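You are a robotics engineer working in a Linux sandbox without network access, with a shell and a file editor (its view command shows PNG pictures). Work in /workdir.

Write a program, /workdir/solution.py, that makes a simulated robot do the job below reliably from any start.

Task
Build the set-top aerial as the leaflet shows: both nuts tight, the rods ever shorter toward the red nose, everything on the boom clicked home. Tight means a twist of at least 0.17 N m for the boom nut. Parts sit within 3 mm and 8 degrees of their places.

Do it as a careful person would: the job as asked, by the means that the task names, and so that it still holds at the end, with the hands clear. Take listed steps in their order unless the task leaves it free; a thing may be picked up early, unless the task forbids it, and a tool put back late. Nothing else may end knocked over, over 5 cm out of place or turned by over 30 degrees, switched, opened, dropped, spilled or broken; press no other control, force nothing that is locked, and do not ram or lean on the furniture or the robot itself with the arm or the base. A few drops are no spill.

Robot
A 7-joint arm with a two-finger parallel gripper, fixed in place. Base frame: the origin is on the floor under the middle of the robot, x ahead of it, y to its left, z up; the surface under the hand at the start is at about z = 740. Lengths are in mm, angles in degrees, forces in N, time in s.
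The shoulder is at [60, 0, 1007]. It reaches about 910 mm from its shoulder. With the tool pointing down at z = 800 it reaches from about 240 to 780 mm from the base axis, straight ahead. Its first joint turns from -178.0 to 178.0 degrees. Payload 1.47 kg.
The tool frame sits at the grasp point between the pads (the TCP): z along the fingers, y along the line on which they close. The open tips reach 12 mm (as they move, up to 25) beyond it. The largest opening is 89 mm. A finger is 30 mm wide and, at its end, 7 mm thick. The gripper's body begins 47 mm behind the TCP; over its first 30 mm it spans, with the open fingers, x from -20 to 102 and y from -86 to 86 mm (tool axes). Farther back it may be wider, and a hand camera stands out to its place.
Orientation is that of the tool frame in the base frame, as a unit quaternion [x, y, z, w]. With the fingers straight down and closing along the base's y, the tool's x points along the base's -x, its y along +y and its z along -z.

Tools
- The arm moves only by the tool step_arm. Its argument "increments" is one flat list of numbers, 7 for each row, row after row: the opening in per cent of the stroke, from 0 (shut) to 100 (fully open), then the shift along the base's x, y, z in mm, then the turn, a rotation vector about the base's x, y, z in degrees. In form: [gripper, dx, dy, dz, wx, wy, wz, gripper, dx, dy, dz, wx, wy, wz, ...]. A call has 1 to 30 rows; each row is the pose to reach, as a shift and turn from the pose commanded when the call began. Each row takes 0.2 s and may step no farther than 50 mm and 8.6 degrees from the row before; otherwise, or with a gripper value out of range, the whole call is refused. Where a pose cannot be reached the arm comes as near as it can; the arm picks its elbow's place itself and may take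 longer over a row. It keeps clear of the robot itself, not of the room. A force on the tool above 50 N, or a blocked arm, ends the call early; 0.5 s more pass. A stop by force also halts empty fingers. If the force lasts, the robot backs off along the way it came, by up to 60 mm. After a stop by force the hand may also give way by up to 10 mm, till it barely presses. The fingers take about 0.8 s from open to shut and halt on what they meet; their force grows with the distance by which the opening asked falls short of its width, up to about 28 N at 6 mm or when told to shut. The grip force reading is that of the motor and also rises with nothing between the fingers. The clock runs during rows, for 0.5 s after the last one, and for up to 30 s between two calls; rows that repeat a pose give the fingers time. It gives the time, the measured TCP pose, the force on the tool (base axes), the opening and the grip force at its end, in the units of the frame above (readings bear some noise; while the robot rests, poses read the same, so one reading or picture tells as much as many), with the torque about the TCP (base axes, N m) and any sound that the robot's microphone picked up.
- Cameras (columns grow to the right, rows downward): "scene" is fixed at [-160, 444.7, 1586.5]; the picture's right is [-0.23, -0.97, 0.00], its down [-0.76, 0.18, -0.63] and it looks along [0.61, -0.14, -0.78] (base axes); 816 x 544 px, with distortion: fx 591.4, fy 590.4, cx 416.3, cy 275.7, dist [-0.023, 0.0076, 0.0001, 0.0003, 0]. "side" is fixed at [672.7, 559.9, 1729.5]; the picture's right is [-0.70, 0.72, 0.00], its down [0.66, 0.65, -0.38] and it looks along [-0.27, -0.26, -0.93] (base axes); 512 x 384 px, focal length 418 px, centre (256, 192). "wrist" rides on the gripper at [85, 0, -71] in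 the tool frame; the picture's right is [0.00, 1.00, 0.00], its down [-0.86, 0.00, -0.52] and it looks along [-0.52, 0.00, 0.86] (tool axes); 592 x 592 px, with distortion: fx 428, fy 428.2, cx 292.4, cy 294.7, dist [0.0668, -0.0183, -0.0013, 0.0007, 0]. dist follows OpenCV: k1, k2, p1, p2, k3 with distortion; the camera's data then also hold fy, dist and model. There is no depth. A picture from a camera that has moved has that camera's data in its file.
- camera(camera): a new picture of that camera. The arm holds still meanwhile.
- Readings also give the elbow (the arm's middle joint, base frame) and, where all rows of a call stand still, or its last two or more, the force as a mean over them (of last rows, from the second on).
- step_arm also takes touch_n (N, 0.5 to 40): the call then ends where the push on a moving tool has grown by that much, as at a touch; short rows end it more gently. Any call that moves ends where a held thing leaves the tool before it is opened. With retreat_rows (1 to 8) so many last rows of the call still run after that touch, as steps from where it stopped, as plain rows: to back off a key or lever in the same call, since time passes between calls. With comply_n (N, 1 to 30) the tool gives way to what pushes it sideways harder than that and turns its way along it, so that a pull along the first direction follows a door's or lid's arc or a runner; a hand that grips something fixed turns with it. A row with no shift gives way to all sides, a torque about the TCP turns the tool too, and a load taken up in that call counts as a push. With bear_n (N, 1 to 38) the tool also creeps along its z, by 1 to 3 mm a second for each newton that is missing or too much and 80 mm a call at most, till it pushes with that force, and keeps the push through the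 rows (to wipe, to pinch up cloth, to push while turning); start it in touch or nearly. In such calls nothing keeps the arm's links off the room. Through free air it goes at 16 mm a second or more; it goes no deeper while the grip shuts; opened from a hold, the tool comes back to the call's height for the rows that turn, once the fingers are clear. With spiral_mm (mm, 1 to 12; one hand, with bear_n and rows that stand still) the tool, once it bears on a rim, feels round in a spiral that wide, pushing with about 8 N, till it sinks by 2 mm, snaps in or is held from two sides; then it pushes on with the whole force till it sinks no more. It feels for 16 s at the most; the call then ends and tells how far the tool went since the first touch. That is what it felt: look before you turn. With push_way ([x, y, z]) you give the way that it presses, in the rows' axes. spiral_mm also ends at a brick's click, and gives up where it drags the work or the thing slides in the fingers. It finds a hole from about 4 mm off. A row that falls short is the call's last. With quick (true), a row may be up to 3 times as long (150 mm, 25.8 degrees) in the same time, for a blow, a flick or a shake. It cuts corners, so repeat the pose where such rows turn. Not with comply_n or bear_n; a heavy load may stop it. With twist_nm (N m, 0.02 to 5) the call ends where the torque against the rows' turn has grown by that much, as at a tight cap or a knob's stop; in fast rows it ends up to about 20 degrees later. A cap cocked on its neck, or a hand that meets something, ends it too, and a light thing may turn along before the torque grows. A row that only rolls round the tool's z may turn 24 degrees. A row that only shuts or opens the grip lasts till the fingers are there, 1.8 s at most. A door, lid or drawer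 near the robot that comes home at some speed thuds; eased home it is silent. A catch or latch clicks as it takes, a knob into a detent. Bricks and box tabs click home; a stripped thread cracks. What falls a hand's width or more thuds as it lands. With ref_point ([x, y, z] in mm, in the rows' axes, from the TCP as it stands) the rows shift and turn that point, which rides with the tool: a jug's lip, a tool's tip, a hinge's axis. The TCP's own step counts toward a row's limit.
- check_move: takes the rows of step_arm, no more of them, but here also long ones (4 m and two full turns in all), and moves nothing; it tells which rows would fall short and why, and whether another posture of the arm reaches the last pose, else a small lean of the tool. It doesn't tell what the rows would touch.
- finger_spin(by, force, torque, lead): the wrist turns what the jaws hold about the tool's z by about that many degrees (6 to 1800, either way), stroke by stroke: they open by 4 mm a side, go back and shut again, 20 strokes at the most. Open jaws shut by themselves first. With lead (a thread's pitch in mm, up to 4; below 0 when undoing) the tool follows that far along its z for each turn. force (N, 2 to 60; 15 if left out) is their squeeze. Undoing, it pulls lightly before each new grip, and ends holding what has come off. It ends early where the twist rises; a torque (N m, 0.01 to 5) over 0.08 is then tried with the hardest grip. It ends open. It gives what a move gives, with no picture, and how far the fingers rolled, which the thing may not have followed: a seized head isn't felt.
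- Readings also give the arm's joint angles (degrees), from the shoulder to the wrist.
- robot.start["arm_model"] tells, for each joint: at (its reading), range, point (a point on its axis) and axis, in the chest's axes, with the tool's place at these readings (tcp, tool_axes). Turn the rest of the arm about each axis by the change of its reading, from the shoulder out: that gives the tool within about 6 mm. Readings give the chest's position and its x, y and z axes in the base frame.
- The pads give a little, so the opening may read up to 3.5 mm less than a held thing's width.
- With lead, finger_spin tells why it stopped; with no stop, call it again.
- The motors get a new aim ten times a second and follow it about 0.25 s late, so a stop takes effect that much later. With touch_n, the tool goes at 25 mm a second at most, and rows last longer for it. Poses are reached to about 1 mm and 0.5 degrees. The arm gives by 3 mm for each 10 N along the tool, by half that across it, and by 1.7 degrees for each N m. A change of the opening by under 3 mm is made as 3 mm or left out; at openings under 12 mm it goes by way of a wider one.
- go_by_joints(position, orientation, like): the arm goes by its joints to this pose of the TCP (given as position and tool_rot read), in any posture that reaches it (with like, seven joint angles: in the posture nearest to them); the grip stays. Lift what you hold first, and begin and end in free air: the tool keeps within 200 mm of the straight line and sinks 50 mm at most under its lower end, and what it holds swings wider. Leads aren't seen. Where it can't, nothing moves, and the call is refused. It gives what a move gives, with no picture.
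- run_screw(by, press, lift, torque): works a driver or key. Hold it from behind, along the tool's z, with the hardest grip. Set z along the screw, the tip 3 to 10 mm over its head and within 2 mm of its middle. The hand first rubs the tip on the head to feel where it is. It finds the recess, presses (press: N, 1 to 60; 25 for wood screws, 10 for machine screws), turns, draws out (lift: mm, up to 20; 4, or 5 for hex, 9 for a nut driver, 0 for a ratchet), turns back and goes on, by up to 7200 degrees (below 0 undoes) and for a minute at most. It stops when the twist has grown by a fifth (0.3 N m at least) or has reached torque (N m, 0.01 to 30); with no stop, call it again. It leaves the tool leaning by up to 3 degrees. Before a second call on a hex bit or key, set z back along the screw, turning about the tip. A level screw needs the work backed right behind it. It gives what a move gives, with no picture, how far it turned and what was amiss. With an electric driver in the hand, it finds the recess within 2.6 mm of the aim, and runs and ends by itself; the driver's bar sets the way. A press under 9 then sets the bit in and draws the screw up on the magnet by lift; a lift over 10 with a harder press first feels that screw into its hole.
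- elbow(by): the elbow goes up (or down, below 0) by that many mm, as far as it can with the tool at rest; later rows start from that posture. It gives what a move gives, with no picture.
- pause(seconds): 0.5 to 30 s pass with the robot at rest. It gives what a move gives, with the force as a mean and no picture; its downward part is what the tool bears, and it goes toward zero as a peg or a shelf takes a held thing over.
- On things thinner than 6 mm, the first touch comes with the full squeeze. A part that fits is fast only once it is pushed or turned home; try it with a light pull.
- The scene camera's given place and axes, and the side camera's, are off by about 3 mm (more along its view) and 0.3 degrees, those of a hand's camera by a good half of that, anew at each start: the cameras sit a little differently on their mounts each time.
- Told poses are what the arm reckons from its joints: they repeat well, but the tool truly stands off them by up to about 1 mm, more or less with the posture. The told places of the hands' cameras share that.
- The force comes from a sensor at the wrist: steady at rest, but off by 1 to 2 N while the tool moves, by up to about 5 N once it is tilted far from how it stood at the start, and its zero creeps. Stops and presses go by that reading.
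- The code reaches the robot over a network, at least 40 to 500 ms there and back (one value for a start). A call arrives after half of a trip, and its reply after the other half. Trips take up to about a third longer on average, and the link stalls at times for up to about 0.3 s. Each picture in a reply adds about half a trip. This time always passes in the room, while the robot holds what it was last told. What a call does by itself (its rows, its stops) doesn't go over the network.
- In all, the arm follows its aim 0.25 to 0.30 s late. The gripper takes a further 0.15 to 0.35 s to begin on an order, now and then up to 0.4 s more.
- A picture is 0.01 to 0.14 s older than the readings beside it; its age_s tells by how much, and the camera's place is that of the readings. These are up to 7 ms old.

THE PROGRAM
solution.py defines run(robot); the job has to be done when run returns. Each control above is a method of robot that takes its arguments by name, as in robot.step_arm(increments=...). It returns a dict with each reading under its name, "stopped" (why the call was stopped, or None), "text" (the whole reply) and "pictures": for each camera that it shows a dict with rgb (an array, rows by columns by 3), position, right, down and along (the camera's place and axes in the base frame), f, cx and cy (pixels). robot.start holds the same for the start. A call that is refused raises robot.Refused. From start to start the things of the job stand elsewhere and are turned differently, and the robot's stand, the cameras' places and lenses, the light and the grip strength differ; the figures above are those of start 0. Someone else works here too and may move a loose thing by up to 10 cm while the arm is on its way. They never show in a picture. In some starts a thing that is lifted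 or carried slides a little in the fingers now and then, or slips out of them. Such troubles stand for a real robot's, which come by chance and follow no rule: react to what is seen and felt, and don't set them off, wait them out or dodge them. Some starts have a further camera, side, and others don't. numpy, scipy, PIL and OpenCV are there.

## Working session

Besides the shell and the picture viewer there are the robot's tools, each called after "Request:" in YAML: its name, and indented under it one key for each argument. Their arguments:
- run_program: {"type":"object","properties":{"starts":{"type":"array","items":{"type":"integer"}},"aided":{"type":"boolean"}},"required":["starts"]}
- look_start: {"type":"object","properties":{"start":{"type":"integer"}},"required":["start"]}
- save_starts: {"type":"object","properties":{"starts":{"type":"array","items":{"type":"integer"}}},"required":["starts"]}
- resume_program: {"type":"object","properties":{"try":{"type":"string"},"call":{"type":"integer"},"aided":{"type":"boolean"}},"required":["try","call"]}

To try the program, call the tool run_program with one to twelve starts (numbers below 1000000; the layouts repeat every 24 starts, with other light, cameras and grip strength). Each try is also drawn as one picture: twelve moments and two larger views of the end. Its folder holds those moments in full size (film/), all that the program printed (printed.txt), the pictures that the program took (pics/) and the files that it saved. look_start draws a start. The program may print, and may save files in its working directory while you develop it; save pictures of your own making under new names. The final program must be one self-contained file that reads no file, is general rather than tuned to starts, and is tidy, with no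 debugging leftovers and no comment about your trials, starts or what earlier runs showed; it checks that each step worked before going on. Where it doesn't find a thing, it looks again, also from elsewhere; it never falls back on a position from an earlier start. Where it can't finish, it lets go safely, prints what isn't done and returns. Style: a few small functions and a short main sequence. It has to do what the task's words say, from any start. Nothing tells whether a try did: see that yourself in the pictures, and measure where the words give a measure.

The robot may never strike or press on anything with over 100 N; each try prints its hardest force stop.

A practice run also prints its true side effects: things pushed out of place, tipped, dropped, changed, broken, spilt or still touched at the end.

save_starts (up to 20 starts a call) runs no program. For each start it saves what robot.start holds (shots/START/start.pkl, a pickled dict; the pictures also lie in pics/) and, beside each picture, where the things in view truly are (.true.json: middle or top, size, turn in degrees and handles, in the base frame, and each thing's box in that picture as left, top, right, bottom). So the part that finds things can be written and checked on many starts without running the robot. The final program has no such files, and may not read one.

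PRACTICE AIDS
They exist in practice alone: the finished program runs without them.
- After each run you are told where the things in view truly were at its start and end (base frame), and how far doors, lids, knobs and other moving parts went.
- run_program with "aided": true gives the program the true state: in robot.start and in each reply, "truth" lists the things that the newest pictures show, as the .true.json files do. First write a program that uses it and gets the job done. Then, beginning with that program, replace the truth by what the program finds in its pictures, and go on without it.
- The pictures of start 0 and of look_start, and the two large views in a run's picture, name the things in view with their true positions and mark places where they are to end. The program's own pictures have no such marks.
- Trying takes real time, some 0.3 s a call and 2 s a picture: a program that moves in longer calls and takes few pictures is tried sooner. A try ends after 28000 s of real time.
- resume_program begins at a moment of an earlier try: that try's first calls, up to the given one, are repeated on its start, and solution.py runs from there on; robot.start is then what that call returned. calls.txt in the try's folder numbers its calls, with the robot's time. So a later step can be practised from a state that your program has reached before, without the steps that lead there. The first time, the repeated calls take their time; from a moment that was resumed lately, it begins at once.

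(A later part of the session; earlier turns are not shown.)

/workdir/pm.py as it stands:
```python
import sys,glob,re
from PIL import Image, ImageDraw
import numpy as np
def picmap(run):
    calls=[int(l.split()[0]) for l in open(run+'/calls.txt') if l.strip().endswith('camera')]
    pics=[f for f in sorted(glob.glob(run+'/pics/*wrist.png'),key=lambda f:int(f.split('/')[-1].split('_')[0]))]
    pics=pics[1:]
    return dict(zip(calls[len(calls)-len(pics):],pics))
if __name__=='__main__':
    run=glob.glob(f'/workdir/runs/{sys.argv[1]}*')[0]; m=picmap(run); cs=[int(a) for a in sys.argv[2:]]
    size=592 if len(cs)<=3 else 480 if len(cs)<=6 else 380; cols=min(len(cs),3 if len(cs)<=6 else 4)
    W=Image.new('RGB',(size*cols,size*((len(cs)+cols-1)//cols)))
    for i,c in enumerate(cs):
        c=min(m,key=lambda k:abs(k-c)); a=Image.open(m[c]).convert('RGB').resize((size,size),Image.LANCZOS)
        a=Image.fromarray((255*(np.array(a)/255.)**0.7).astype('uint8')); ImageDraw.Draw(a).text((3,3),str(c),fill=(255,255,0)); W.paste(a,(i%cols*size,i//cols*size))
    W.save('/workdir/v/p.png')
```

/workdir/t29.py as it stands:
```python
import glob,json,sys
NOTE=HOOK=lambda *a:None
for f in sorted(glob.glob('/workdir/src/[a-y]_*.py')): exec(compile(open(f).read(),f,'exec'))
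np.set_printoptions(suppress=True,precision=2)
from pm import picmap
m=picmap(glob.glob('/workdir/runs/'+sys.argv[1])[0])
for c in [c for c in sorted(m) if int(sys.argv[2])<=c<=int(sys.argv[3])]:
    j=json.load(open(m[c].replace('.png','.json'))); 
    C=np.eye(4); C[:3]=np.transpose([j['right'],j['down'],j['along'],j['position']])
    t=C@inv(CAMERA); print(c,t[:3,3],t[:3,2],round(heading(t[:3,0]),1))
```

Request:
run_program:
  starts: [242,253,254,255,256,257,258,259,260,261,262,263]

```text
start 242: the program ran to its end; ended at 1162 s after 543 calls; force stops 0; side effects: none; picture: runs/060_start242/film.png
truly, at the start (base frame, mm): aerial boom middle [402.0, 400.0, 763.0], turned -45.0 degrees; boom pillar middle [348.0, 516.0, 768.0], turned -71.0 degrees; boom pillar middle [431.0, 294.0, 760.0], turned 179.0 degrees; boom nut middle [483.0, 386.0, 754.0], turned -138.0 degrees; boom nut middle [582.0, 345.0, 754.0], turned -12.0 degrees; aerial rod middle [682.0, 315.0, 760.0], turned -45.0 degrees; aerial rod middle [341.0, 656.0, 760.0], turned -45.0 degrees; aerial rod middle [736.0, 261.0, 760.0], turned -45.0 degrees; aerial rod middle [288.0, 709.0, 760.0], turned -45.0 degrees; aerial rod middle [655.0, 342.0, 760.0], turned -45.0 degrees; aerial rod middle [261.0, 736.0, 760.0], turned -45.0 degrees; aerial rod middle [314.0, 682.0, 760.0], turned -45.0 degrees; aerial rod middle [709.0, 288.0, 760.0], turned -45.0 degrees; twin-rod reflector middle [542.0, 578.0, 779.0], turned -136.0 degrees; terminal box middle [428.0, 463.0, 764.0], turned -45.0 degrees; terminal box lid middle [452.0, 415.0, 755.0], turned -48.0 degrees
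truly, at the end (base frame, mm): aerial boom middle [507.0, 506.0, 809.0], turned -45.0 degrees; boom pillar middle [427.0, 586.0, 782.0], turned -74.0 degrees; boom pillar middle [585.0, 429.0, 782.0], turned 167.0 degrees; boom nut middle [584.0, 428.0, 822.0], turned -157.0 degrees; boom nut middle [427.0, 585.0, 822.0], turned 101.0 degrees; aerial rod middle [449.0, 565.0, 818.0], turned -45.0 degrees; aerial rod middle [472.0, 542.0, 818.0], turned -45.0 degrees; aerial rod middle [494.0, 519.0, 818.0], turned -45.0 degrees; aerial rod middle [517.0, 496.0, 818.0], turned -45.0 degrees; aerial rod middle [539.0, 474.0, 818.0], turned -45.0 degrees; aerial rod middle [562.0, 451.0, 818.0], turned -45.0 degrees; aerial rod middle [607.0, 406.0, 818.0], turned -45.0 degrees; aerial rod middle [629.0, 383.0, 818.0], turned -45.0 degrees; twin-rod reflector middle [383.0, 631.0, 837.0], turned 134.0 degrees; terminal box middle [405.0, 609.0, 822.0], turned -46.0 degrees; terminal box lid middle [405.0, 609.0, 839.0], turned -46.0 degrees
The lid needs another try: something lies in the way.
The rod 240 needs another try: the rod 240 is not where it should be.
The aerial is built.

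start 253: the program ran to its end; ended at 1410 s after 668 calls; force stops 0; side effects: none; picture: runs/060_start253/film.png
truly, at the start (base frame, mm): aerial boom middle [296.0, 364.0, 763.0], turned -45.0 degrees; boom pillar middle [307.0, 419.0, 768.0], turned 168.0 degrees; boom pillar middle [211.0, 369.0, 760.0], turned -14.0 degrees; boom nut middle [375.0, 347.0, 754.0], turned 38.0 degrees; boom nut middle [552.0, 459.0, 754.0], turned 76.0 degrees; aerial rod middle [576.0, 280.0, 760.0], turned -45.0 degrees; aerial rod middle [235.0, 620.0, 760.0], turned -45.0 degrees; aerial rod middle [630.0, 226.0, 760.0], turned -45.0 degrees; aerial rod middle [181.0, 674.0, 760.0], turned -45.0 degrees; aerial rod middle [549.0, 306.0, 760.0], turned -45.0 degrees; aerial rod middle [155.0, 701.0, 760.0], turned -45.0 degrees; aerial rod middle [208.0, 647.0, 760.0], turned -45.0 degrees; aerial rod middle [603.0, 253.0, 760.0], turned -45.0 degrees; twin-rod reflector middle [434.0, 597.0, 779.0], turned 39.0 degrees; terminal box middle [296.0, 305.0, 760.0], turned -147.0 degrees; terminal box lid middle [362.0, 388.0, 755.0], turned -45.0 degrees
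truly, at the end (base frame, mm): aerial boom middle [402.0, 470.0, 809.0], turned -45.0 degrees; boom pillar middle [321.0, 549.0, 782.0], turned 163.0 degrees; boom pillar middle [478.0, 392.0, 782.0], turned -42.0 degrees; boom nut middle [478.0, 392.0, 822.0], turned 54.0 degrees; boom nut middle [321.0, 550.0, 822.0], turned 32.0 degrees; aerial rod middle [343.0, 529.0, 818.0], turned 135.0 degrees; aerial rod middle [366.0, 506.0, 818.0], turned 135.0 degrees; aerial rod middle [388.0, 484.0, 818.0], turned -45.0 degrees; aerial rod middle [411.0, 461.0, 818.0], turned -45.0 degrees; aerial rod middle [433.0, 438.0, 818.0], turned 135.0 degrees; aerial rod middle [456.0, 416.0, 818.0], turned -45.0 degrees; aerial rod middle [501.0, 370.0, 818.0], turned -45.0 degrees; aerial rod middle [524.0, 348.0, 818.0], turned -45.0 degrees; twin-rod reflector middle [277.0, 596.0, 837.0], turned -46.0 degrees; terminal box middle [299.0, 573.0, 822.0], turned 135.0 degrees; terminal box lid middle [299.0, 573.0, 839.0], turned -46.0 degrees
The reflector needs another try: the rod 240 is not where it should be.
The rod 260 needs another try: the hand was stopped on its way.
The rod 260 has dropped out of the fingers.
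The rod 140 needs another try: the hand was stopped on its way.
The rod 140 has dropped out of the fingers.
The aerial is built.

start 254: the program ran to its end; ended at 1194 s after 535 calls; force stops 0; side effects: none; picture: runs/060_start254/film.png
truly, at the start (base frame, mm): aerial boom middle [296.0, 364.0, 763.0], turned -45.0 degrees; boom pillar middle [304.0, 605.0, 768.0], turned -63.0 degrees; boom pillar middle [276.0, 474.0, 768.0], turned -45.0 degrees; boom nut middle [396.0, 332.0, 754.0], turned 48.0 degrees; boom nut middle [537.0, 438.0, 754.0], turned 30.0 degrees; aerial rod middle [576.0, 280.0, 760.0], turned -45.0 degrees; aerial rod middle [235.0, 620.0, 760.0], turned -45.0 degrees; aerial rod middle [659.0, 216.0, 757.0], turned -46.0 degrees; aerial rod middle [181.0, 674.0, 760.0], turned -45.0 degrees; aerial rod middle [560.0, 344.0, 757.0], turned -61.0 degrees; aerial rod middle [155.0, 701.0, 760.0], turned -45.0 degrees; aerial rod middle [208.0, 647.0, 760.0], turned -45.0 degrees; aerial rod middle [603.0, 253.0, 760.0], turned -45.0 degrees; twin-rod reflector middle [435.0, 569.0, 779.0], turned 45.0 degrees; terminal box middle [313.0, 405.0, 760.0], turned -64.0 degrees; terminal box lid middle [362.0, 388.0, 755.0], turned -45.0 degrees
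truly, at the end (base frame, mm): aerial boom middle [402.0, 468.0, 809.0], turned -45.0 degrees; boom pillar middle [479.0, 392.0, 782.0], turned -102.0 degrees; boom pillar middle [322.0, 549.0, 782.0], turned -48.0 degrees; boom nut middle [479.0, 392.0, 822.0], turned 18.0 degrees; boom nut middle [321.0, 549.0, 822.0], turned 89.0 degrees; aerial rod middle [343.0, 527.0, 818.0], turned -45.0 degrees; aerial rod middle [366.0, 504.0, 818.0], turned 135.0 degrees; aerial rod middle [388.0, 482.0, 818.0], turned -45.0 degrees; aerial rod middle [411.0, 459.0, 818.0], turned -45.0 degrees; aerial rod middle [434.0, 437.0, 818.0], turned -45.0 degrees; aerial rod middle [456.0, 414.0, 818.0], turned -45.0 degrees; aerial rod middle [502.0, 369.0, 818.0], turned -45.0 degrees; aerial rod middle [524.0, 346.0, 818.0], turned -45.0 degrees; twin-rod reflector middle [277.0, 593.0, 837.0], turned -45.0 degrees; terminal box middle [299.0, 571.0, 822.0], turned 135.0 degrees; terminal box lid middle [299.0, 571.0, 839.0], turned -45.0 degrees
The aerial is built.

start 255: the program ran to its end; ended at 1533 s after 671 calls; force stops 0; side effects: none; picture: runs/060_start255/film.png
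truly, at the start (base frame, mm): aerial boom middle [261.0, 329.0, 763.0], turned -45.0 degrees; boom pillar middle [251.0, 552.0, 768.0], turned 84.0 degrees; boom pillar middle [96.0, 580.0, 768.0], turned -129.0 degrees; boom nut middle [545.0, 377.0, 754.0], turned -100.0 degrees; boom nut middle [468.0, 286.0, 754.0], turned -129.0 degrees; aerial rod middle [541.0, 244.0, 760.0], turned -45.0 degrees; aerial rod middle [200.0, 585.0, 760.0], turned -45.0 degrees; aerial rod middle [595.0, 190.0, 760.0], turned -45.0 degrees; aerial rod middle [139.0, 738.0, 749.0], turned -51.0 degrees; aerial rod middle [514.0, 271.0, 760.0], turned -45.0 degrees; aerial rod middle [155.0, 701.0, 757.0], turned -47.0 degrees; aerial rod middle [128.0, 559.0, 757.0], turned 128.0 degrees; aerial rod middle [568.0, 217.0, 760.0], turned -45.0 degrees; twin-rod reflector middle [399.0, 534.0, 779.0], turned 45.0 degrees; terminal box middle [286.0, 393.0, 764.0], turned -45.0 degrees; terminal box lid middle [318.0, 327.0, 755.0], turned 52.0 degrees
truly, at the end (base frame, mm): aerial boom middle [364.0, 434.0, 809.0], turned -45.0 degrees; boom pillar middle [285.0, 515.0, 782.0], turned 70.0 degrees; boom pillar middle [442.0, 357.0, 782.0], turned -178.0 degrees; boom nut middle [285.0, 514.0, 822.0], turned -132.0 degrees; boom nut middle [442.0, 357.0, 822.0], turned -30.0 degrees; aerial rod middle [306.0, 493.0, 818.0], turned -45.0 degrees; aerial rod middle [328.0, 471.0, 818.0], turned -45.0 degrees; aerial rod middle [351.0, 448.0, 818.0], turned -44.0 degrees; aerial rod middle [374.0, 425.0, 818.0], turned 135.0 degrees; aerial rod middle [396.0, 403.0, 818.0], turned -45.0 degrees; aerial rod middle [419.0, 380.0, 818.0], turned 135.0 degrees; aerial rod middle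 [464.0, 335.0, 818.0], turned 135.0 degrees; aerial rod middle [487.0, 312.0, 818.0], turned -45.0 degrees; twin-rod reflector middle [239.0, 560.0, 837.0], turned 135.0 degrees; terminal box middle [262.0, 537.0, 822.0], turned -45.0 degrees; terminal box lid middle [262.0, 537.0, 839.0], turned 135.0 degrees
The box needs another try: the hand was stopped on its way.
The box has dropped out of the fingers.
The rod 200 needs another try: it did not come away freely.
The rod 200 has dropped out of the fingers.
The rod 140 needs another try: it did not come away freely.
The rod 140 has dropped out of the fingers.
The aerial is built.

start 256: the program ran to its end; ended at 1158 s after 517 calls; force stops 0; side effects: none; picture: runs/060_start256/film.png
truly, at the start (base frame, mm): aerial boom middle [402.0, 258.0, 763.0], turned -45.0 degrees; boom pillar middle [243.0, 472.0, 768.0], turned -161.0 degrees; boom pillar middle [387.0, 506.0, 768.0], turned -50.0 degrees; boom nut middle [509.0, 241.0, 754.0], turned -45.0 degrees; boom nut middle [586.0, 210.0, 754.0], turned 150.0 degrees; aerial rod middle [682.0, 174.0, 760.0], turned -45.0 degrees; aerial rod middle [341.0, 514.0, 760.0], turned -45.0 degrees; aerial rod middle [732.0, 43.0, 749.0], turned 142.0 degrees; aerial rod middle [288.0, 568.0, 760.0], turned -45.0 degrees; aerial rod middle [655.0, 200.0, 760.0], turned -45.0 degrees; aerial rod middle [261.0, 595.0, 760.0], turned -45.0 degrees; aerial rod middle [314.0, 541.0, 760.0], turned -45.0 degrees; aerial rod middle [709.0, 147.0, 760.0], turned -45.0 degrees; twin-rod reflector middle [541.0, 463.0, 779.0], turned 45.0 degrees; terminal box middle [428.0, 322.0, 764.0], turned -45.0 degrees; terminal box lid middle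 [674.0, 328.0, 755.0], turned -67.0 degrees
truly, at the end (base frame, mm): aerial boom middle [508.0, 364.0, 809.0], turned -45.0 degrees; boom pillar middle [427.0, 442.0, 782.0], turned 177.0 degrees; boom pillar middle [585.0, 287.0, 782.0], turned -91.0 degrees; boom nut middle [585.0, 287.0, 822.0], turned -77.0 degrees; boom nut middle [427.0, 443.0, 822.0], turned -161.0 degrees; aerial rod middle [449.0, 422.0, 818.0], turned -45.0 degrees; aerial rod middle [472.0, 399.0, 818.0], turned -45.0 degrees; aerial rod middle [495.0, 377.0, 818.0], turned -45.0 degrees; aerial rod middle [517.0, 354.0, 818.0], turned -45.0 degrees; aerial rod middle [540.0, 332.0, 818.0], turned -45.0 degrees; aerial rod middle [563.0, 309.0, 818.0], turned -44.0 degrees; aerial rod middle [608.0, 264.0, 818.0], turned -45.0 degrees; aerial rod middle [631.0, 242.0, 818.0], turned -45.0 degrees; twin-rod reflector middle [382.0, 488.0, 837.0], turned 134.0 degrees; terminal box middle [405.0, 466.0, 822.0], turned -45.0 degrees; terminal box lid middle [405.0, 466.0, 839.0], turned -46.0 degrees
The aerial is built.

start 257: the program ran to its end; ended at 1150 s after 532 calls; force stops 0; side effects: none; picture: runs/060_start257/film.png
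truly, at the start (base frame, mm): aerial boom middle [402.0, 329.0, 763.0], turned -45.0 degrees; boom pillar middle [395.0, 579.0, 768.0], turned 116.0 degrees; boom pillar middle [399.0, 397.0, 768.0], turned 162.0 degrees; boom nut middle [509.0, 311.0, 754.0], turned -45.0 degrees; boom nut middle [665.0, 415.0, 754.0], turned -159.0 degrees; aerial rod middle [682.0, 244.0, 760.0], turned -45.0 degrees; aerial rod middle [341.0, 585.0, 760.0], turned -45.0 degrees; aerial rod middle [736.0, 191.0, 760.0], turned -45.0 degrees; aerial rod middle [288.0, 639.0, 760.0], turned -45.0 degrees; aerial rod middle [655.0, 271.0, 760.0], turned -45.0 degrees; aerial rod middle [261.0, 665.0, 760.0], turned -45.0 degrees; aerial rod middle [314.0, 612.0, 760.0], turned -45.0 degrees; aerial rod middle [709.0, 217.0, 760.0], turned -45.0 degrees; twin-rod reflector middle [556.0, 544.0, 779.0], turned 35.0 degrees; terminal box middle [341.0, 495.0, 760.0], turned -3.0 degrees; terminal box lid middle [433.0, 359.0, 755.0], turned -55.0 degrees
truly, at the end (base frame, mm): aerial boom middle [507.0, 433.0, 809.0], turned -45.0 degrees; boom pillar middle [427.0, 513.0, 782.0], turned 112.0 degrees; boom pillar middle [584.0, 356.0, 782.0], turned 141.0 degrees; boom nut middle [427.0, 513.0, 822.0], turned -99.0 degrees; boom nut middle [584.0, 356.0, 822.0], turned 119.0 degrees; aerial rod middle [448.0, 491.0, 818.0], turned -45.0 degrees; aerial rod middle [471.0, 468.0, 818.0], turned 135.0 degrees; aerial rod middle [494.0, 446.0, 818.0], turned -45.0 degrees; aerial rod middle [517.0, 423.0, 818.0], turned -45.0 degrees; aerial rod middle [539.0, 401.0, 818.0], turned -45.0 degrees; aerial rod middle [562.0, 378.0, 818.0], turned -45.0 degrees; aerial rod middle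 [608.0, 333.0, 818.0], turned -45.0 degrees; aerial rod middle [630.0, 311.0, 818.0], turned -45.0 degrees; twin-rod reflector middle [382.0, 557.0, 837.0], turned -45.0 degrees; terminal box middle [404.0, 535.0, 822.0], turned 135.0 degrees; terminal box lid middle [404.0, 535.0, 839.0], turned -44.0 degrees
The box needs another try: the box is not where it should be.
The aerial is built.

start 258: the program ran to its end; ended at 1371 s after 617 calls; force stops 0; side effects: none; picture: runs/060_start258/film.png
truly, at the start (base frame, mm): aerial boom middle [332.0, 329.0, 763.0], turned -45.0 degrees; boom pillar middle [313.0, 542.0, 768.0], turned -47.0 degrees; boom pillar middle [337.0, 420.0, 768.0], turned 49.0 degrees; boom nut middle [322.0, 286.0, 754.0], turned 46.0 degrees; boom nut middle [377.0, 390.0, 754.0], turned -32.0 degrees; aerial rod middle [612.0, 244.0, 760.0], turned -45.0 degrees; aerial rod middle [271.0, 585.0, 760.0], turned -45.0 degrees; aerial rod middle [665.0, 190.0, 760.0], turned -45.0 degrees; aerial rod middle [261.0, 680.0, 757.0], turned 125.0 degrees; aerial rod middle [585.0, 271.0, 760.0], turned -45.0 degrees; aerial rod middle [190.0, 665.0, 760.0], turned -45.0 degrees; aerial rod middle [244.0, 612.0, 760.0], turned -45.0 degrees; aerial rod middle [639.0, 217.0, 760.0], turned -45.0 degrees; twin-rod reflector middle [470.0, 534.0, 779.0], turned 45.0 degrees; terminal box middle [384.0, 209.0, 759.0], turned -135.0 degrees; terminal box lid middle [588.0, 412.0, 755.0], turned -25.0 degrees
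truly, at the end (base frame, mm): aerial boom middle [436.0, 435.0, 809.0], turned -45.0 degrees; boom pillar middle [514.0, 357.0, 782.0], turned -77.0 degrees; boom pillar middle [357.0, 514.0, 782.0], turned 46.0 degrees; boom nut middle [514.0, 357.0, 822.0], turned 17.0 degrees; boom nut middle [357.0, 514.0, 822.0], turned -84.0 degrees; aerial rod middle [378.0, 494.0, 818.0], turned -45.0 degrees; aerial rod middle [400.0, 471.0, 818.0], turned 135.0 degrees; aerial rod middle [423.0, 448.0, 818.0], turned -45.0 degrees; aerial rod middle [446.0, 426.0, 818.0], turned -45.0 degrees; aerial rod middle [468.0, 403.0, 818.0], turned 135.0 degrees; aerial rod middle [491.0, 381.0, 818.0], turned -45.0 degrees; aerial rod middle [536.0, 335.0, 818.0], turned -45.0 degrees; aerial rod middle [559.0, 313.0, 818.0], turned -45.0 degrees; twin-rod reflector middle [311.0, 560.0, 837.0], turned -45.0 degrees; terminal box middle [334.0, 538.0, 822.0], turned 135.0 degrees; terminal box lid middle [334.0, 538.0, 839.0], turned -45.0 degrees
The box needs another try: the box is not where it should be.
The rod 200 needs another try: something lies in the way.
The aerial is built.

start 259: the program ran to its end; ended at 1404 s after 599 calls; force stops 0; side effects: none; picture: runs/060_start259/film.png
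truly, at the start (base frame, mm): aerial boom middle [402.0, 329.0, 763.0], turned -45.0 degrees; boom pillar middle [378.0, 405.0, 768.0], turned 135.0 degrees; boom pillar middle [226.0, 528.0, 768.0], turned -74.0 degrees; boom nut middle [696.0, 373.0, 754.0], turned 17.0 degrees; boom nut middle [620.0, 312.0, 754.0], turned -170.0 degrees; aerial rod middle [682.0, 244.0, 760.0], turned -45.0 degrees; aerial rod middle [341.0, 585.0, 760.0], turned -45.0 degrees; aerial rod middle [741.0, 171.0, 757.0], turned -49.0 degrees; aerial rod middle [288.0, 639.0, 760.0], turned -45.0 degrees; aerial rod middle [655.0, 271.0, 760.0], turned -45.0 degrees; aerial rod middle [204.0, 615.0, 757.0], turned -49.0 degrees; aerial rod middle [314.0, 612.0, 760.0], turned -45.0 degrees; aerial rod middle [709.0, 217.0, 760.0], turned -45.0 degrees; twin-rod reflector middle [541.0, 534.0, 779.0], turned 45.0 degrees; terminal box middle [428.0, 393.0, 764.0], turned -45.0 degrees; terminal box lid middle [462.0, 326.0, 755.0], turned 61.0 degrees
truly, at the end (base frame, mm): aerial boom middle [507.0, 435.0, 809.0], turned -45.0 degrees; boom pillar middle [585.0, 358.0, 782.0], turned 122.0 degrees; boom pillar middle [427.0, 514.0, 782.0], turned -96.0 degrees; boom nut middle [584.0, 357.0, 822.0], turned -70.0 degrees; boom nut middle [427.0, 514.0, 822.0], turned -153.0 degrees; aerial rod middle [449.0, 494.0, 818.0], turned -45.0 degrees; aerial rod middle [471.0, 471.0, 818.0], turned 135.0 degrees; aerial rod middle [494.0, 448.0, 818.0], turned -45.0 degrees; aerial rod middle [516.0, 426.0, 818.0], turned -45.0 degrees; aerial rod middle [539.0, 403.0, 818.0], turned -45.0 degrees; aerial rod middle [562.0, 380.0, 818.0], turned 134.0 degrees; aerial rod middle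 [607.0, 335.0, 818.0], turned -46.0 degrees; aerial rod middle [629.0, 312.0, 818.0], turned -45.0 degrees; twin-rod reflector middle [383.0, 561.0, 837.0], turned -45.0 degrees; terminal box middle [405.0, 538.0, 822.0], turned -45.0 degrees; terminal box lid middle [405.0, 538.0, 839.0], turned 135.0 degrees
The boom needs another try: the nut is not where it should be.
The aerial is built.

start 260: the program ran to its end; ended at 1428 s after 596 calls; force stops 0; side effects: none; picture: runs/060_start260/film.png
truly, at the start (base frame, mm): aerial boom middle [332.0, 329.0, 763.0], turned -45.0 degrees; boom pillar middle [319.0, 446.0, 768.0], turned -179.0 degrees; boom pillar middle [352.0, 591.0, 768.0], turned -90.0 degrees; boom nut middle [361.0, 373.0, 754.0], turned 67.0 degrees; boom nut middle [572.0, 316.0, 754.0], turned 111.0 degrees; aerial rod middle [612.0, 244.0, 760.0], turned -45.0 degrees; aerial rod middle [271.0, 585.0, 760.0], turned -45.0 degrees; aerial rod middle [665.0, 190.0, 760.0], turned -45.0 degrees; aerial rod middle [217.0, 639.0, 760.0], turned -45.0 degrees; aerial rod middle [585.0, 271.0, 760.0], turned -45.0 degrees; aerial rod middle [190.0, 665.0, 760.0], turned -45.0 degrees; aerial rod middle [244.0, 612.0, 760.0], turned -45.0 degrees; aerial rod middle [638.0, 217.0, 760.0], turned -45.0 degrees; twin-rod reflector middle [470.0, 534.0, 779.0], turned 45.0 degrees; terminal box middle [192.0, 395.0, 755.0], turned -138.0 degrees; terminal box lid middle [397.0, 352.0, 755.0], turned -45.0 degrees
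truly, at the end (base frame, mm): aerial boom middle [438.0, 434.0, 809.0], turned -45.0 degrees; boom pillar middle [514.0, 357.0, 782.0], turned 152.0 degrees; boom pillar middle [357.0, 515.0, 782.0], turned -101.0 degrees; boom nut middle [357.0, 514.0, 822.0], turned 51.0 degrees; boom nut middle [514.0, 357.0, 822.0], turned -164.0 degrees; aerial rod middle [379.0, 493.0, 818.0], turned -45.0 degrees; aerial rod middle [402.0, 471.0, 818.0], turned 135.0 degrees; aerial rod middle [424.0, 448.0, 818.0], turned -45.0 degrees; aerial rod middle [447.0, 425.0, 818.0], turned -45.0 degrees; aerial rod middle [469.0, 402.0, 818.0], turned -45.0 degrees; aerial rod middle [492.0, 380.0, 818.0], turned -45.0 degrees; aerial rod middle [537.0, 334.0, 818.0], turned -45.0 degrees; aerial rod middle [560.0, 311.0, 818.0], turned -45.0 degrees; twin-rod reflector middle [313.0, 560.0, 837.0], turned -45.0 degrees; terminal box middle [336.0, 537.0, 822.0], turned 135.0 degrees; terminal box lid middle [336.0, 537.0, 839.0], turned -46.0 degrees
The rod 240 needs another try: the hand was stopped on its way.
The rod 240 has dropped out of the fingers.
The aerial is built.

start 261: the program ran to its end; ended at 1115 s after 509 calls; force stops 0; side effects: none; picture: runs/060_start261/film.png
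truly, at the start (base frame, mm): aerial boom middle [332.0, 258.0, 763.0], turned -45.0 degrees; boom pillar middle [292.0, 462.0, 768.0], turned 59.0 degrees; boom pillar middle [329.0, 374.0, 768.0], turned -171.0 degrees; boom nut middle [612.0, 355.0, 754.0], turned 107.0 degrees; boom nut middle [529.0, 224.0, 754.0], turned 151.0 degrees; aerial rod middle [612.0, 173.0, 760.0], turned -45.0 degrees; aerial rod middle [271.0, 514.0, 760.0], turned -45.0 degrees; aerial rod middle [665.0, 120.0, 760.0], turned -45.0 degrees; aerial rod middle [217.0, 568.0, 760.0], turned -45.0 degrees; aerial rod middle [585.0, 200.0, 760.0], turned -45.0 degrees; aerial rod middle [156.0, 568.0, 757.0], turned 130.0 degrees; aerial rod middle [244.0, 541.0, 760.0], turned -45.0 degrees; aerial rod middle [638.0, 147.0, 760.0], turned -45.0 degrees; twin-rod reflector middle [470.0, 463.0, 779.0], turned 45.0 degrees; terminal box middle [357.0, 322.0, 764.0], turned -45.0 degrees; terminal box lid middle [397.0, 282.0, 755.0], turned -45.0 degrees
truly, at the end (base frame, mm): aerial boom middle [437.0, 364.0, 809.0], turned -45.0 degrees; boom pillar middle [357.0, 443.0, 782.0], turned 57.0 degrees; boom pillar middle [514.0, 286.0, 782.0], turned 167.0 degrees; boom nut middle [357.0, 443.0, 822.0], turned 73.0 degrees; boom nut middle [514.0, 286.0, 822.0], turned 48.0 degrees; aerial rod middle [378.0, 423.0, 818.0], turned -45.0 degrees; aerial rod middle [401.0, 400.0, 818.0], turned -45.0 degrees; aerial rod middle [423.0, 378.0, 818.0], turned -45.0 degrees; aerial rod middle [446.0, 355.0, 818.0], turned -45.0 degrees; aerial rod middle [469.0, 332.0, 818.0], turned -45.0 degrees; aerial rod middle [491.0, 310.0, 818.0], turned 135.0 degrees; aerial rod middle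 [536.0, 264.0, 818.0], turned -45.0 degrees; aerial rod middle [559.0, 242.0, 818.0], turned -45.0 degrees; twin-rod reflector middle [312.0, 489.0, 837.0], turned -45.0 degrees; terminal box middle [334.0, 467.0, 822.0], turned -45.0 degrees; terminal box lid middle [334.0, 467.0, 839.0], turned -46.0 degrees
The rod 160 needs another try: the fingers missed it.
The aerial is built.

start 262: the program ran to its end; ended at 1537 s after 599 calls; force stops 0; side effects: none; picture: runs/060_start262/film.png
truly, at the start (base frame, mm): aerial boom middle [373.0, 230.0, 763.0], turned 133.0 degrees; boom pillar middle [341.0, 460.0, 768.0], turned 64.0 degrees; boom pillar middle [370.0, 307.0, 768.0], turned -170.0 degrees; boom nut middle [568.0, 113.0, 754.0], turned -166.0 degrees; boom nut middle [516.0, 163.0, 754.0], turned -45.0 degrees; aerial rod middle [647.0, 138.0, 760.0], turned -45.0 degrees; aerial rod middle [306.0, 479.0, 760.0], turned -45.0 degrees; aerial rod middle [701.0, 84.0, 760.0], turned -45.0 degrees; aerial rod middle [252.0, 533.0, 760.0], turned -45.0 degrees; aerial rod middle [636.0, 223.0, 757.0], turned 131.0 degrees; aerial rod middle [183.0, 587.0, 750.0], turned -159.0 degrees; aerial rod middle [279.0, 506.0, 760.0], turned -45.0 degrees; aerial rod middle [674.0, 111.0, 760.0], turned -45.0 degrees; twin-rod reflector middle [505.0, 428.0, 779.0], turned 45.0 degrees; terminal box middle [289.0, 229.0, 755.0], turned -135.0 degrees; terminal box lid middle [433.0, 246.0, 755.0], turned -45.0 degrees
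truly, at the end (base frame, mm): aerial boom middle [473.0, 329.0, 809.0], turned -45.0 degrees; boom pillar middle [393.0, 409.0, 782.0], turned 43.0 degrees; boom pillar middle [550.0, 251.0, 782.0], turned 178.0 degrees; boom nut middle [393.0, 408.0, 822.0], turned 171.0 degrees; boom nut middle [550.0, 251.0, 822.0], turned -61.0 degrees; aerial rod middle [415.0, 388.0, 818.0], turned -45.0 degrees; aerial rod middle [437.0, 365.0, 818.0], turned -46.0 degrees; aerial rod middle [460.0, 342.0, 818.0], turned -45.0 degrees; aerial rod middle [482.0, 319.0, 818.0], turned -46.0 degrees; aerial rod middle [505.0, 297.0, 818.0], turned -45.0 degrees; aerial rod middle [527.0, 274.0, 818.0], turned 135.0 degrees; aerial rod middle [573.0, 229.0, 818.0], turned -45.0 degrees; aerial rod middle [595.0, 206.0, 818.0], turned -45.0 degrees; twin-rod reflector middle [349.0, 454.0, 837.0], turned 134.0 degrees; terminal box middle [371.0, 432.0, 822.0], turned 135.0 degrees; terminal box lid middle [371.0, 432.0, 839.0], turned -46.0 degrees
The lid needs another try: it did not come away freely.
The lid has dropped out of the fingers.
The rod 260 needs another try: it slipped out of the fingers.
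The rod 260 has dropped out of the fingers.
The aerial is built.

start 263: the program ran to its end; ended at 2150 s after 709 calls; force stops 0; side effects: none; picture: runs/060_start263/film.png
truly, at the start (base frame, mm): aerial boom middle [367.0, 223.0, 763.0], turned -45.0 degrees; boom pillar middle [365.0, 599.0, 768.0], turned -35.0 degrees; boom pillar middle [344.0, 304.0, 768.0], turned 81.0 degrees; boom nut middle [693.0, 266.0, 754.0], turned 154.0 degrees; boom nut middle [617.0, 291.0, 754.0], turned -175.0 degrees; aerial rod middle [647.0, 138.0, 760.0], turned -45.0 degrees; aerial rod middle [306.0, 479.0, 760.0], turned -45.0 degrees; aerial rod middle [701.0, 84.0, 760.0], turned -45.0 degrees; aerial rod middle [252.0, 533.0, 760.0], turned -45.0 degrees; aerial rod middle [620.0, 165.0, 760.0], turned -45.0 degrees; aerial rod middle [225.0, 559.0, 760.0], turned -45.0 degrees; aerial rod middle [279.0, 506.0, 760.0], turned -45.0 degrees; aerial rod middle [674.0, 111.0, 760.0], turned -45.0 degrees; twin-rod reflector middle [505.0, 428.0, 779.0], turned 45.0 degrees; terminal box middle [392.0, 287.0, 764.0], turned -45.0 degrees; terminal box lid middle [515.0, 61.0, 755.0], turned -37.0 degrees
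truly, at the end (base frame, mm): aerial boom middle [473.0, 329.0, 809.0], turned -45.0 degrees; boom pillar middle [393.0, 408.0, 782.0], turned -48.0 degrees; boom pillar middle [549.0, 251.0, 782.0], turned 68.0 degrees; boom nut middle [549.0, 251.0, 822.0], turned 157.0 degrees; boom nut middle [393.0, 408.0, 822.0], turned 134.0 degrees; aerial rod middle [414.0, 387.0, 818.0], turned -45.0 degrees; aerial rod middle [437.0, 365.0, 818.0], turned -45.0 degrees; aerial rod middle [460.0, 342.0, 818.0], turned -45.0 degrees; aerial rod middle [482.0, 319.0, 818.0], turned -45.0 degrees; aerial rod middle [505.0, 297.0, 818.0], turned -45.0 degrees; aerial rod middle [527.0, 274.0, 818.0], turned -45.0 degrees; aerial rod middle [357.0, 396.0, 810.0], turned -134.0 degrees; aerial rod middle [674.0, 112.0, 760.0], turned -45.0 degrees; twin-rod reflector middle [348.0, 454.0, 837.0], turned 135.0 degrees; terminal box middle [371.0, 431.0, 822.0], turned -45.0 degrees; terminal box lid middle [371.0, 431.0, 839.0], turned -46.0 degrees
The rod 180 needs another try: the hand was stopped on its way.
The rod 180 has dropped out of the fingers.
The rod 140 needs another try: the hand was stopped on its way.
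The rod 140 has dropped out of the fingers.
Stopped, since the rod 140 could not be mounted. Not mounted: rod 140, rod 120.
```

```bash
cd /workdir && export OPENBLAS_NUM_THREADS=1 && python3 t29.py 060_start263 450 560; sed -n 470,530p runs/060_start263/calls.txt | awk '{printf "%s:%s:%s  ", $1,$2,substr($4,1,6)} END {print ""}'
```

```text
452 [ 374.    314.88 1019.43] [-0.  0. -1.] -76.6
456 [ 404.55  465.62 1019.77] [ 0.  0. -1.] 53.5
458 [ 268.89  391.31 1019.82] [ 0.  0. -1.] -176.5
463 [ 373.13  314.27 1019.82] [-0.    0.01 -1.  ] -76.6
467 [ 404.2   466.16 1019.17] [-0. -0. -1.] 53.4
469 [ 268.79  393.04 1019.74] [ 0.  0. -1.] -176.2
474 [ 373.81  314.92 1019.59] [ 0.  0. -1.] -76.4
478 [ 404.58  466.64 1020.09] [-0. -0. -1.] 53.6
480 [ 268.4   392.31 1019.5 ] [ 0.    0.01 -1.  ] -176.4
485 [ 373.75  314.89 1019.5 ] [-0.  0. -1.] -76.2
489 [ 404.48  466.38 1019.72] [ 0. -0. -1.] 53.6
491 [ 268.59  392.02 1019.61] [ 0.  0. -1.] -176.4
496 [ 373.64  314.31 1020.13] [ 0.  0. -1.] -76.3
500 [ 404.48  466.22 1019.53] [-0. -0. -1.] 53.7
502 [ 268.6   392.38 1019.4 ] [ 0.  0. -1.] -176.7
507 [ 374.2   314.71 1019.03] [-0.  0. -1.] -76.4
511 [ 404.71  466.79 1019.74] [ 0.  0. -1.] 53.6
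513 [ 268.96  392.24 1020.42] [-0.    0.01 -1.  ] -176.7
518 [ 373.12  315.54 1019.76] [-0.  0. -1.] -76.1
522 [ 404.18  467.06 1019.66] [ 0.  0. -1.] 53.7
524 [ 268.95  392.7  1020.32] [-0.  0. -1.] -176.1
527 [ 373.95  315.39 1019.27] [ 0.  0. -1.] -76.1
531 [ 404.36  466.26 1019.71] [ 0.  0. -1.] 53.8
533 [ 269.17  392.6  1020.13] [-0.  0. -1.] -176.4
536 [ 374.06  315.06 1019.51] [ 0.  0. -1.] -76.2
540 [ 404.54  466.46 1020.07] [ 0.01 -0.01 -1.  ] 53.6
542 [ 268.55  392.41 1020.21] [ 0.    0.01 -1.  ] -176.2
545 [ 374.4   315.27 1019.89] [-0.01 -0.   -1.  ] -76.4
549 [ 404.63  466.41 1019.95] [-0.  0. -1.] 53.7
551 [ 268.93  392.28 1020.42] [ 0.  0. -1.] -176.4
554 [ 373.96  315.26 1019.96] [ 0.  0. -1.] -76.3
558 [ 405.03  466.57 1019.45] [-0. -0. -1.] 53.5
560 [ 269.56  392.3  1019.31] [-0. -0. -1.] -176.3
470:1253.5:step_a  471:1257.2:step_a  472:1258.8:elbow  473:1259.9:step_a  474:1260.3:camera  475:1265.3:step_a  476:1266.8:elbow  477:1267.9:step_a  478:1268.3:camera  479:1286.9:step_a  480:1287.2:camera  481:1292.3:step_a  482:1295.8:step_a  483:1297.5:elbow  484:1298.5:step_a  485:1298.9:camera  486:1304.0:step_a  487:1305.6:elbow  488:1306.8:step_a  489:1307.1:camera  490:1324.9:step_a  491:1325.2:camera  492:1330.3:step_a  493:1335.2:step_a  494:1336.8:elbow  495:1338.0:step_a  496:1338.4:camera  497:1343.6:step_a  498:1345.1:elbow  499:1346.3:step_a  500:1346.7:camera  501:1365.7:step_a  502:1366.1:camera  503:1371.3:step_a  504:1376.2:step_a  505:1377.9:elbow  506:1379.1:step_a  507:1379.5:camera  508:1384.6:step_a  509:1386.2:elbow  510:1387.2:step_a  511:1387.6:camera  512:1407.2:step_a  513:1407.7:camera  514:1413.0:step_a  515:1417.9:step_a  516:1419.4:elbow  517:1420.5:step_a  518:1420.8:camera  519:1426.0:step_a  520:1427.7:elbow  521:1428.8:step_a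  522:1429.1:camera  523:1448.6:step_a  524:1449.0:camera  525:1454.1:step_a  526:1459.1:step_a  527:1459.5:camera  528:1464.7:step_a  529:1466.0:elbow  530:1467.1:step_a  
```

View /workdir/runs/060_start263/film.png

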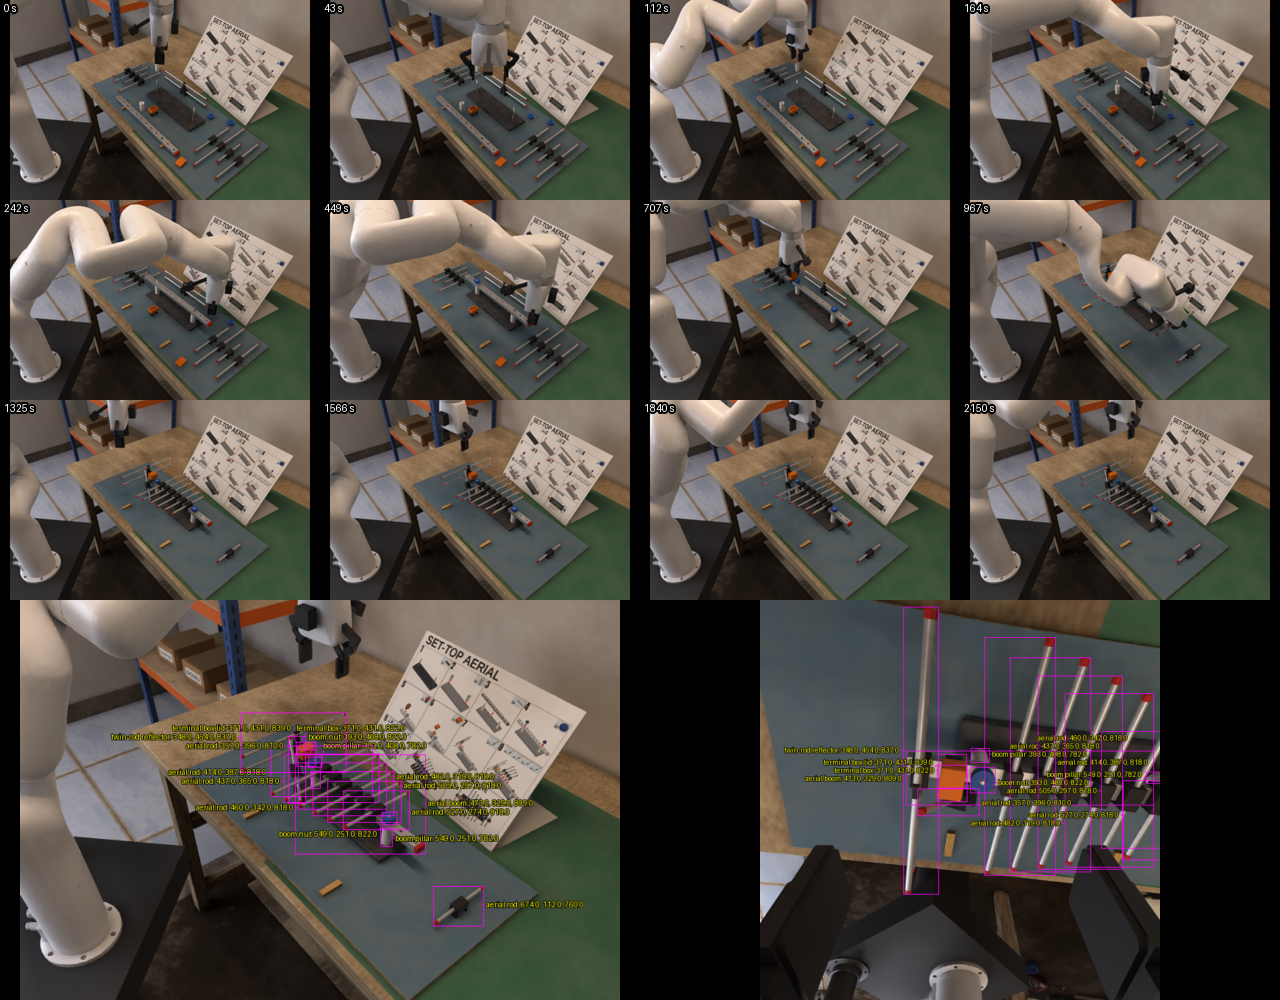

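```bash
cd /workdir && export OPENBLAS_NUM_THREADS=1 && python3 t29.py 060_start263 385 450; sed -n 405,450p runs/060_start263/calls.txt | awk '{printf "%s:%s:%s  ", $1,$2,substr($4,1,6)} END {print ""}'; python3 - <<'E'
from pm import *
m=picmap('/workdir/runs/060_start263')
W=Image.new('RGB',(1500,500))
for i,c in enumerate((452,456,458)):
    a=Image.open(m[c]).convert('RGB').crop((166,166,426,426)).resize((500,500),Image.LANCZOS)
    W.paste(Image.fromarray((255*(np.array(a)/255.)**0.6).astype('uint8')),(i*500,0))
W.save('v/p.png')
E
```

```text
386 [505.75 295.01 885.36] [-0.   -0.01 -1.  ] 45.0
397 [504.96 296.44 888.02] [ 0. -0. -1.] 45.0
401 [226.31 559.8  831.89] [ 0. -0. -1.] 44.8
410 [528.09 274.48 884.  ] [ 0. -0. -1.] 44.9
421 [527.44 274.04 887.32] [ 0.01  0.   -1.  ] 44.9
425 [279.9  505.67 832.34] [ 0.01  0.   -1.  ] 44.9
440 [351.57 367.18 977.64] [-0. -0. -1.] 173.4
443 [441.67 272.44 977.93] [ 0.  0. -1.] -86.6
447 [498.26 416.68 977.99] [-0.  0. -1.] 43.6
449 [ 269.37  392.36 1019.48] [ 0.  0. -1.] -176.4
405:1079.3:step_a  406:1081.3:step_a  407:1082.4:step_a  408:1086.2:step_a  409:1087.3:step_a  410:1087.6:camera  411:1090.2:step_a  412:1091.3:step_a  413:1093.5:step_a  414:1094.8:step_a  415:1096.1:step_a  416:1097.4:step_a  417:1098.8:step_a  418:1100.3:step_a  419:1102.4:step_a  420:1104.1:step_a  421:1104.5:camera  422:1106.4:step_a  423:1108.9:step_a  424:1110.3:step_a  425:1110.8:camera  426:1112.7:step_a  427:1114.6:step_a  428:1116.7:step_a  429:1118.0:step_a  430:1119.9:step_a  431:1121.3:step_a  432:1123.8:step_a  433:1125.5:step_a  434:1127.2:step_a  435:1128.9:step_a  436:1130.7:step_a  437:1132.8:step_a  438:1134.6:step_a  439:1139.5:step_a  440:1139.9:camera  441:1145.1:step_a  442:1150.1:step_a  443:1150.5:camera  444:1155.6:step_a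  445:1157.1:elbow  446:1158.2:step_a  447:1158.5:camera  448:1174.0:step_a  449:1174.4:camera  450:1179.5:step_a  
```

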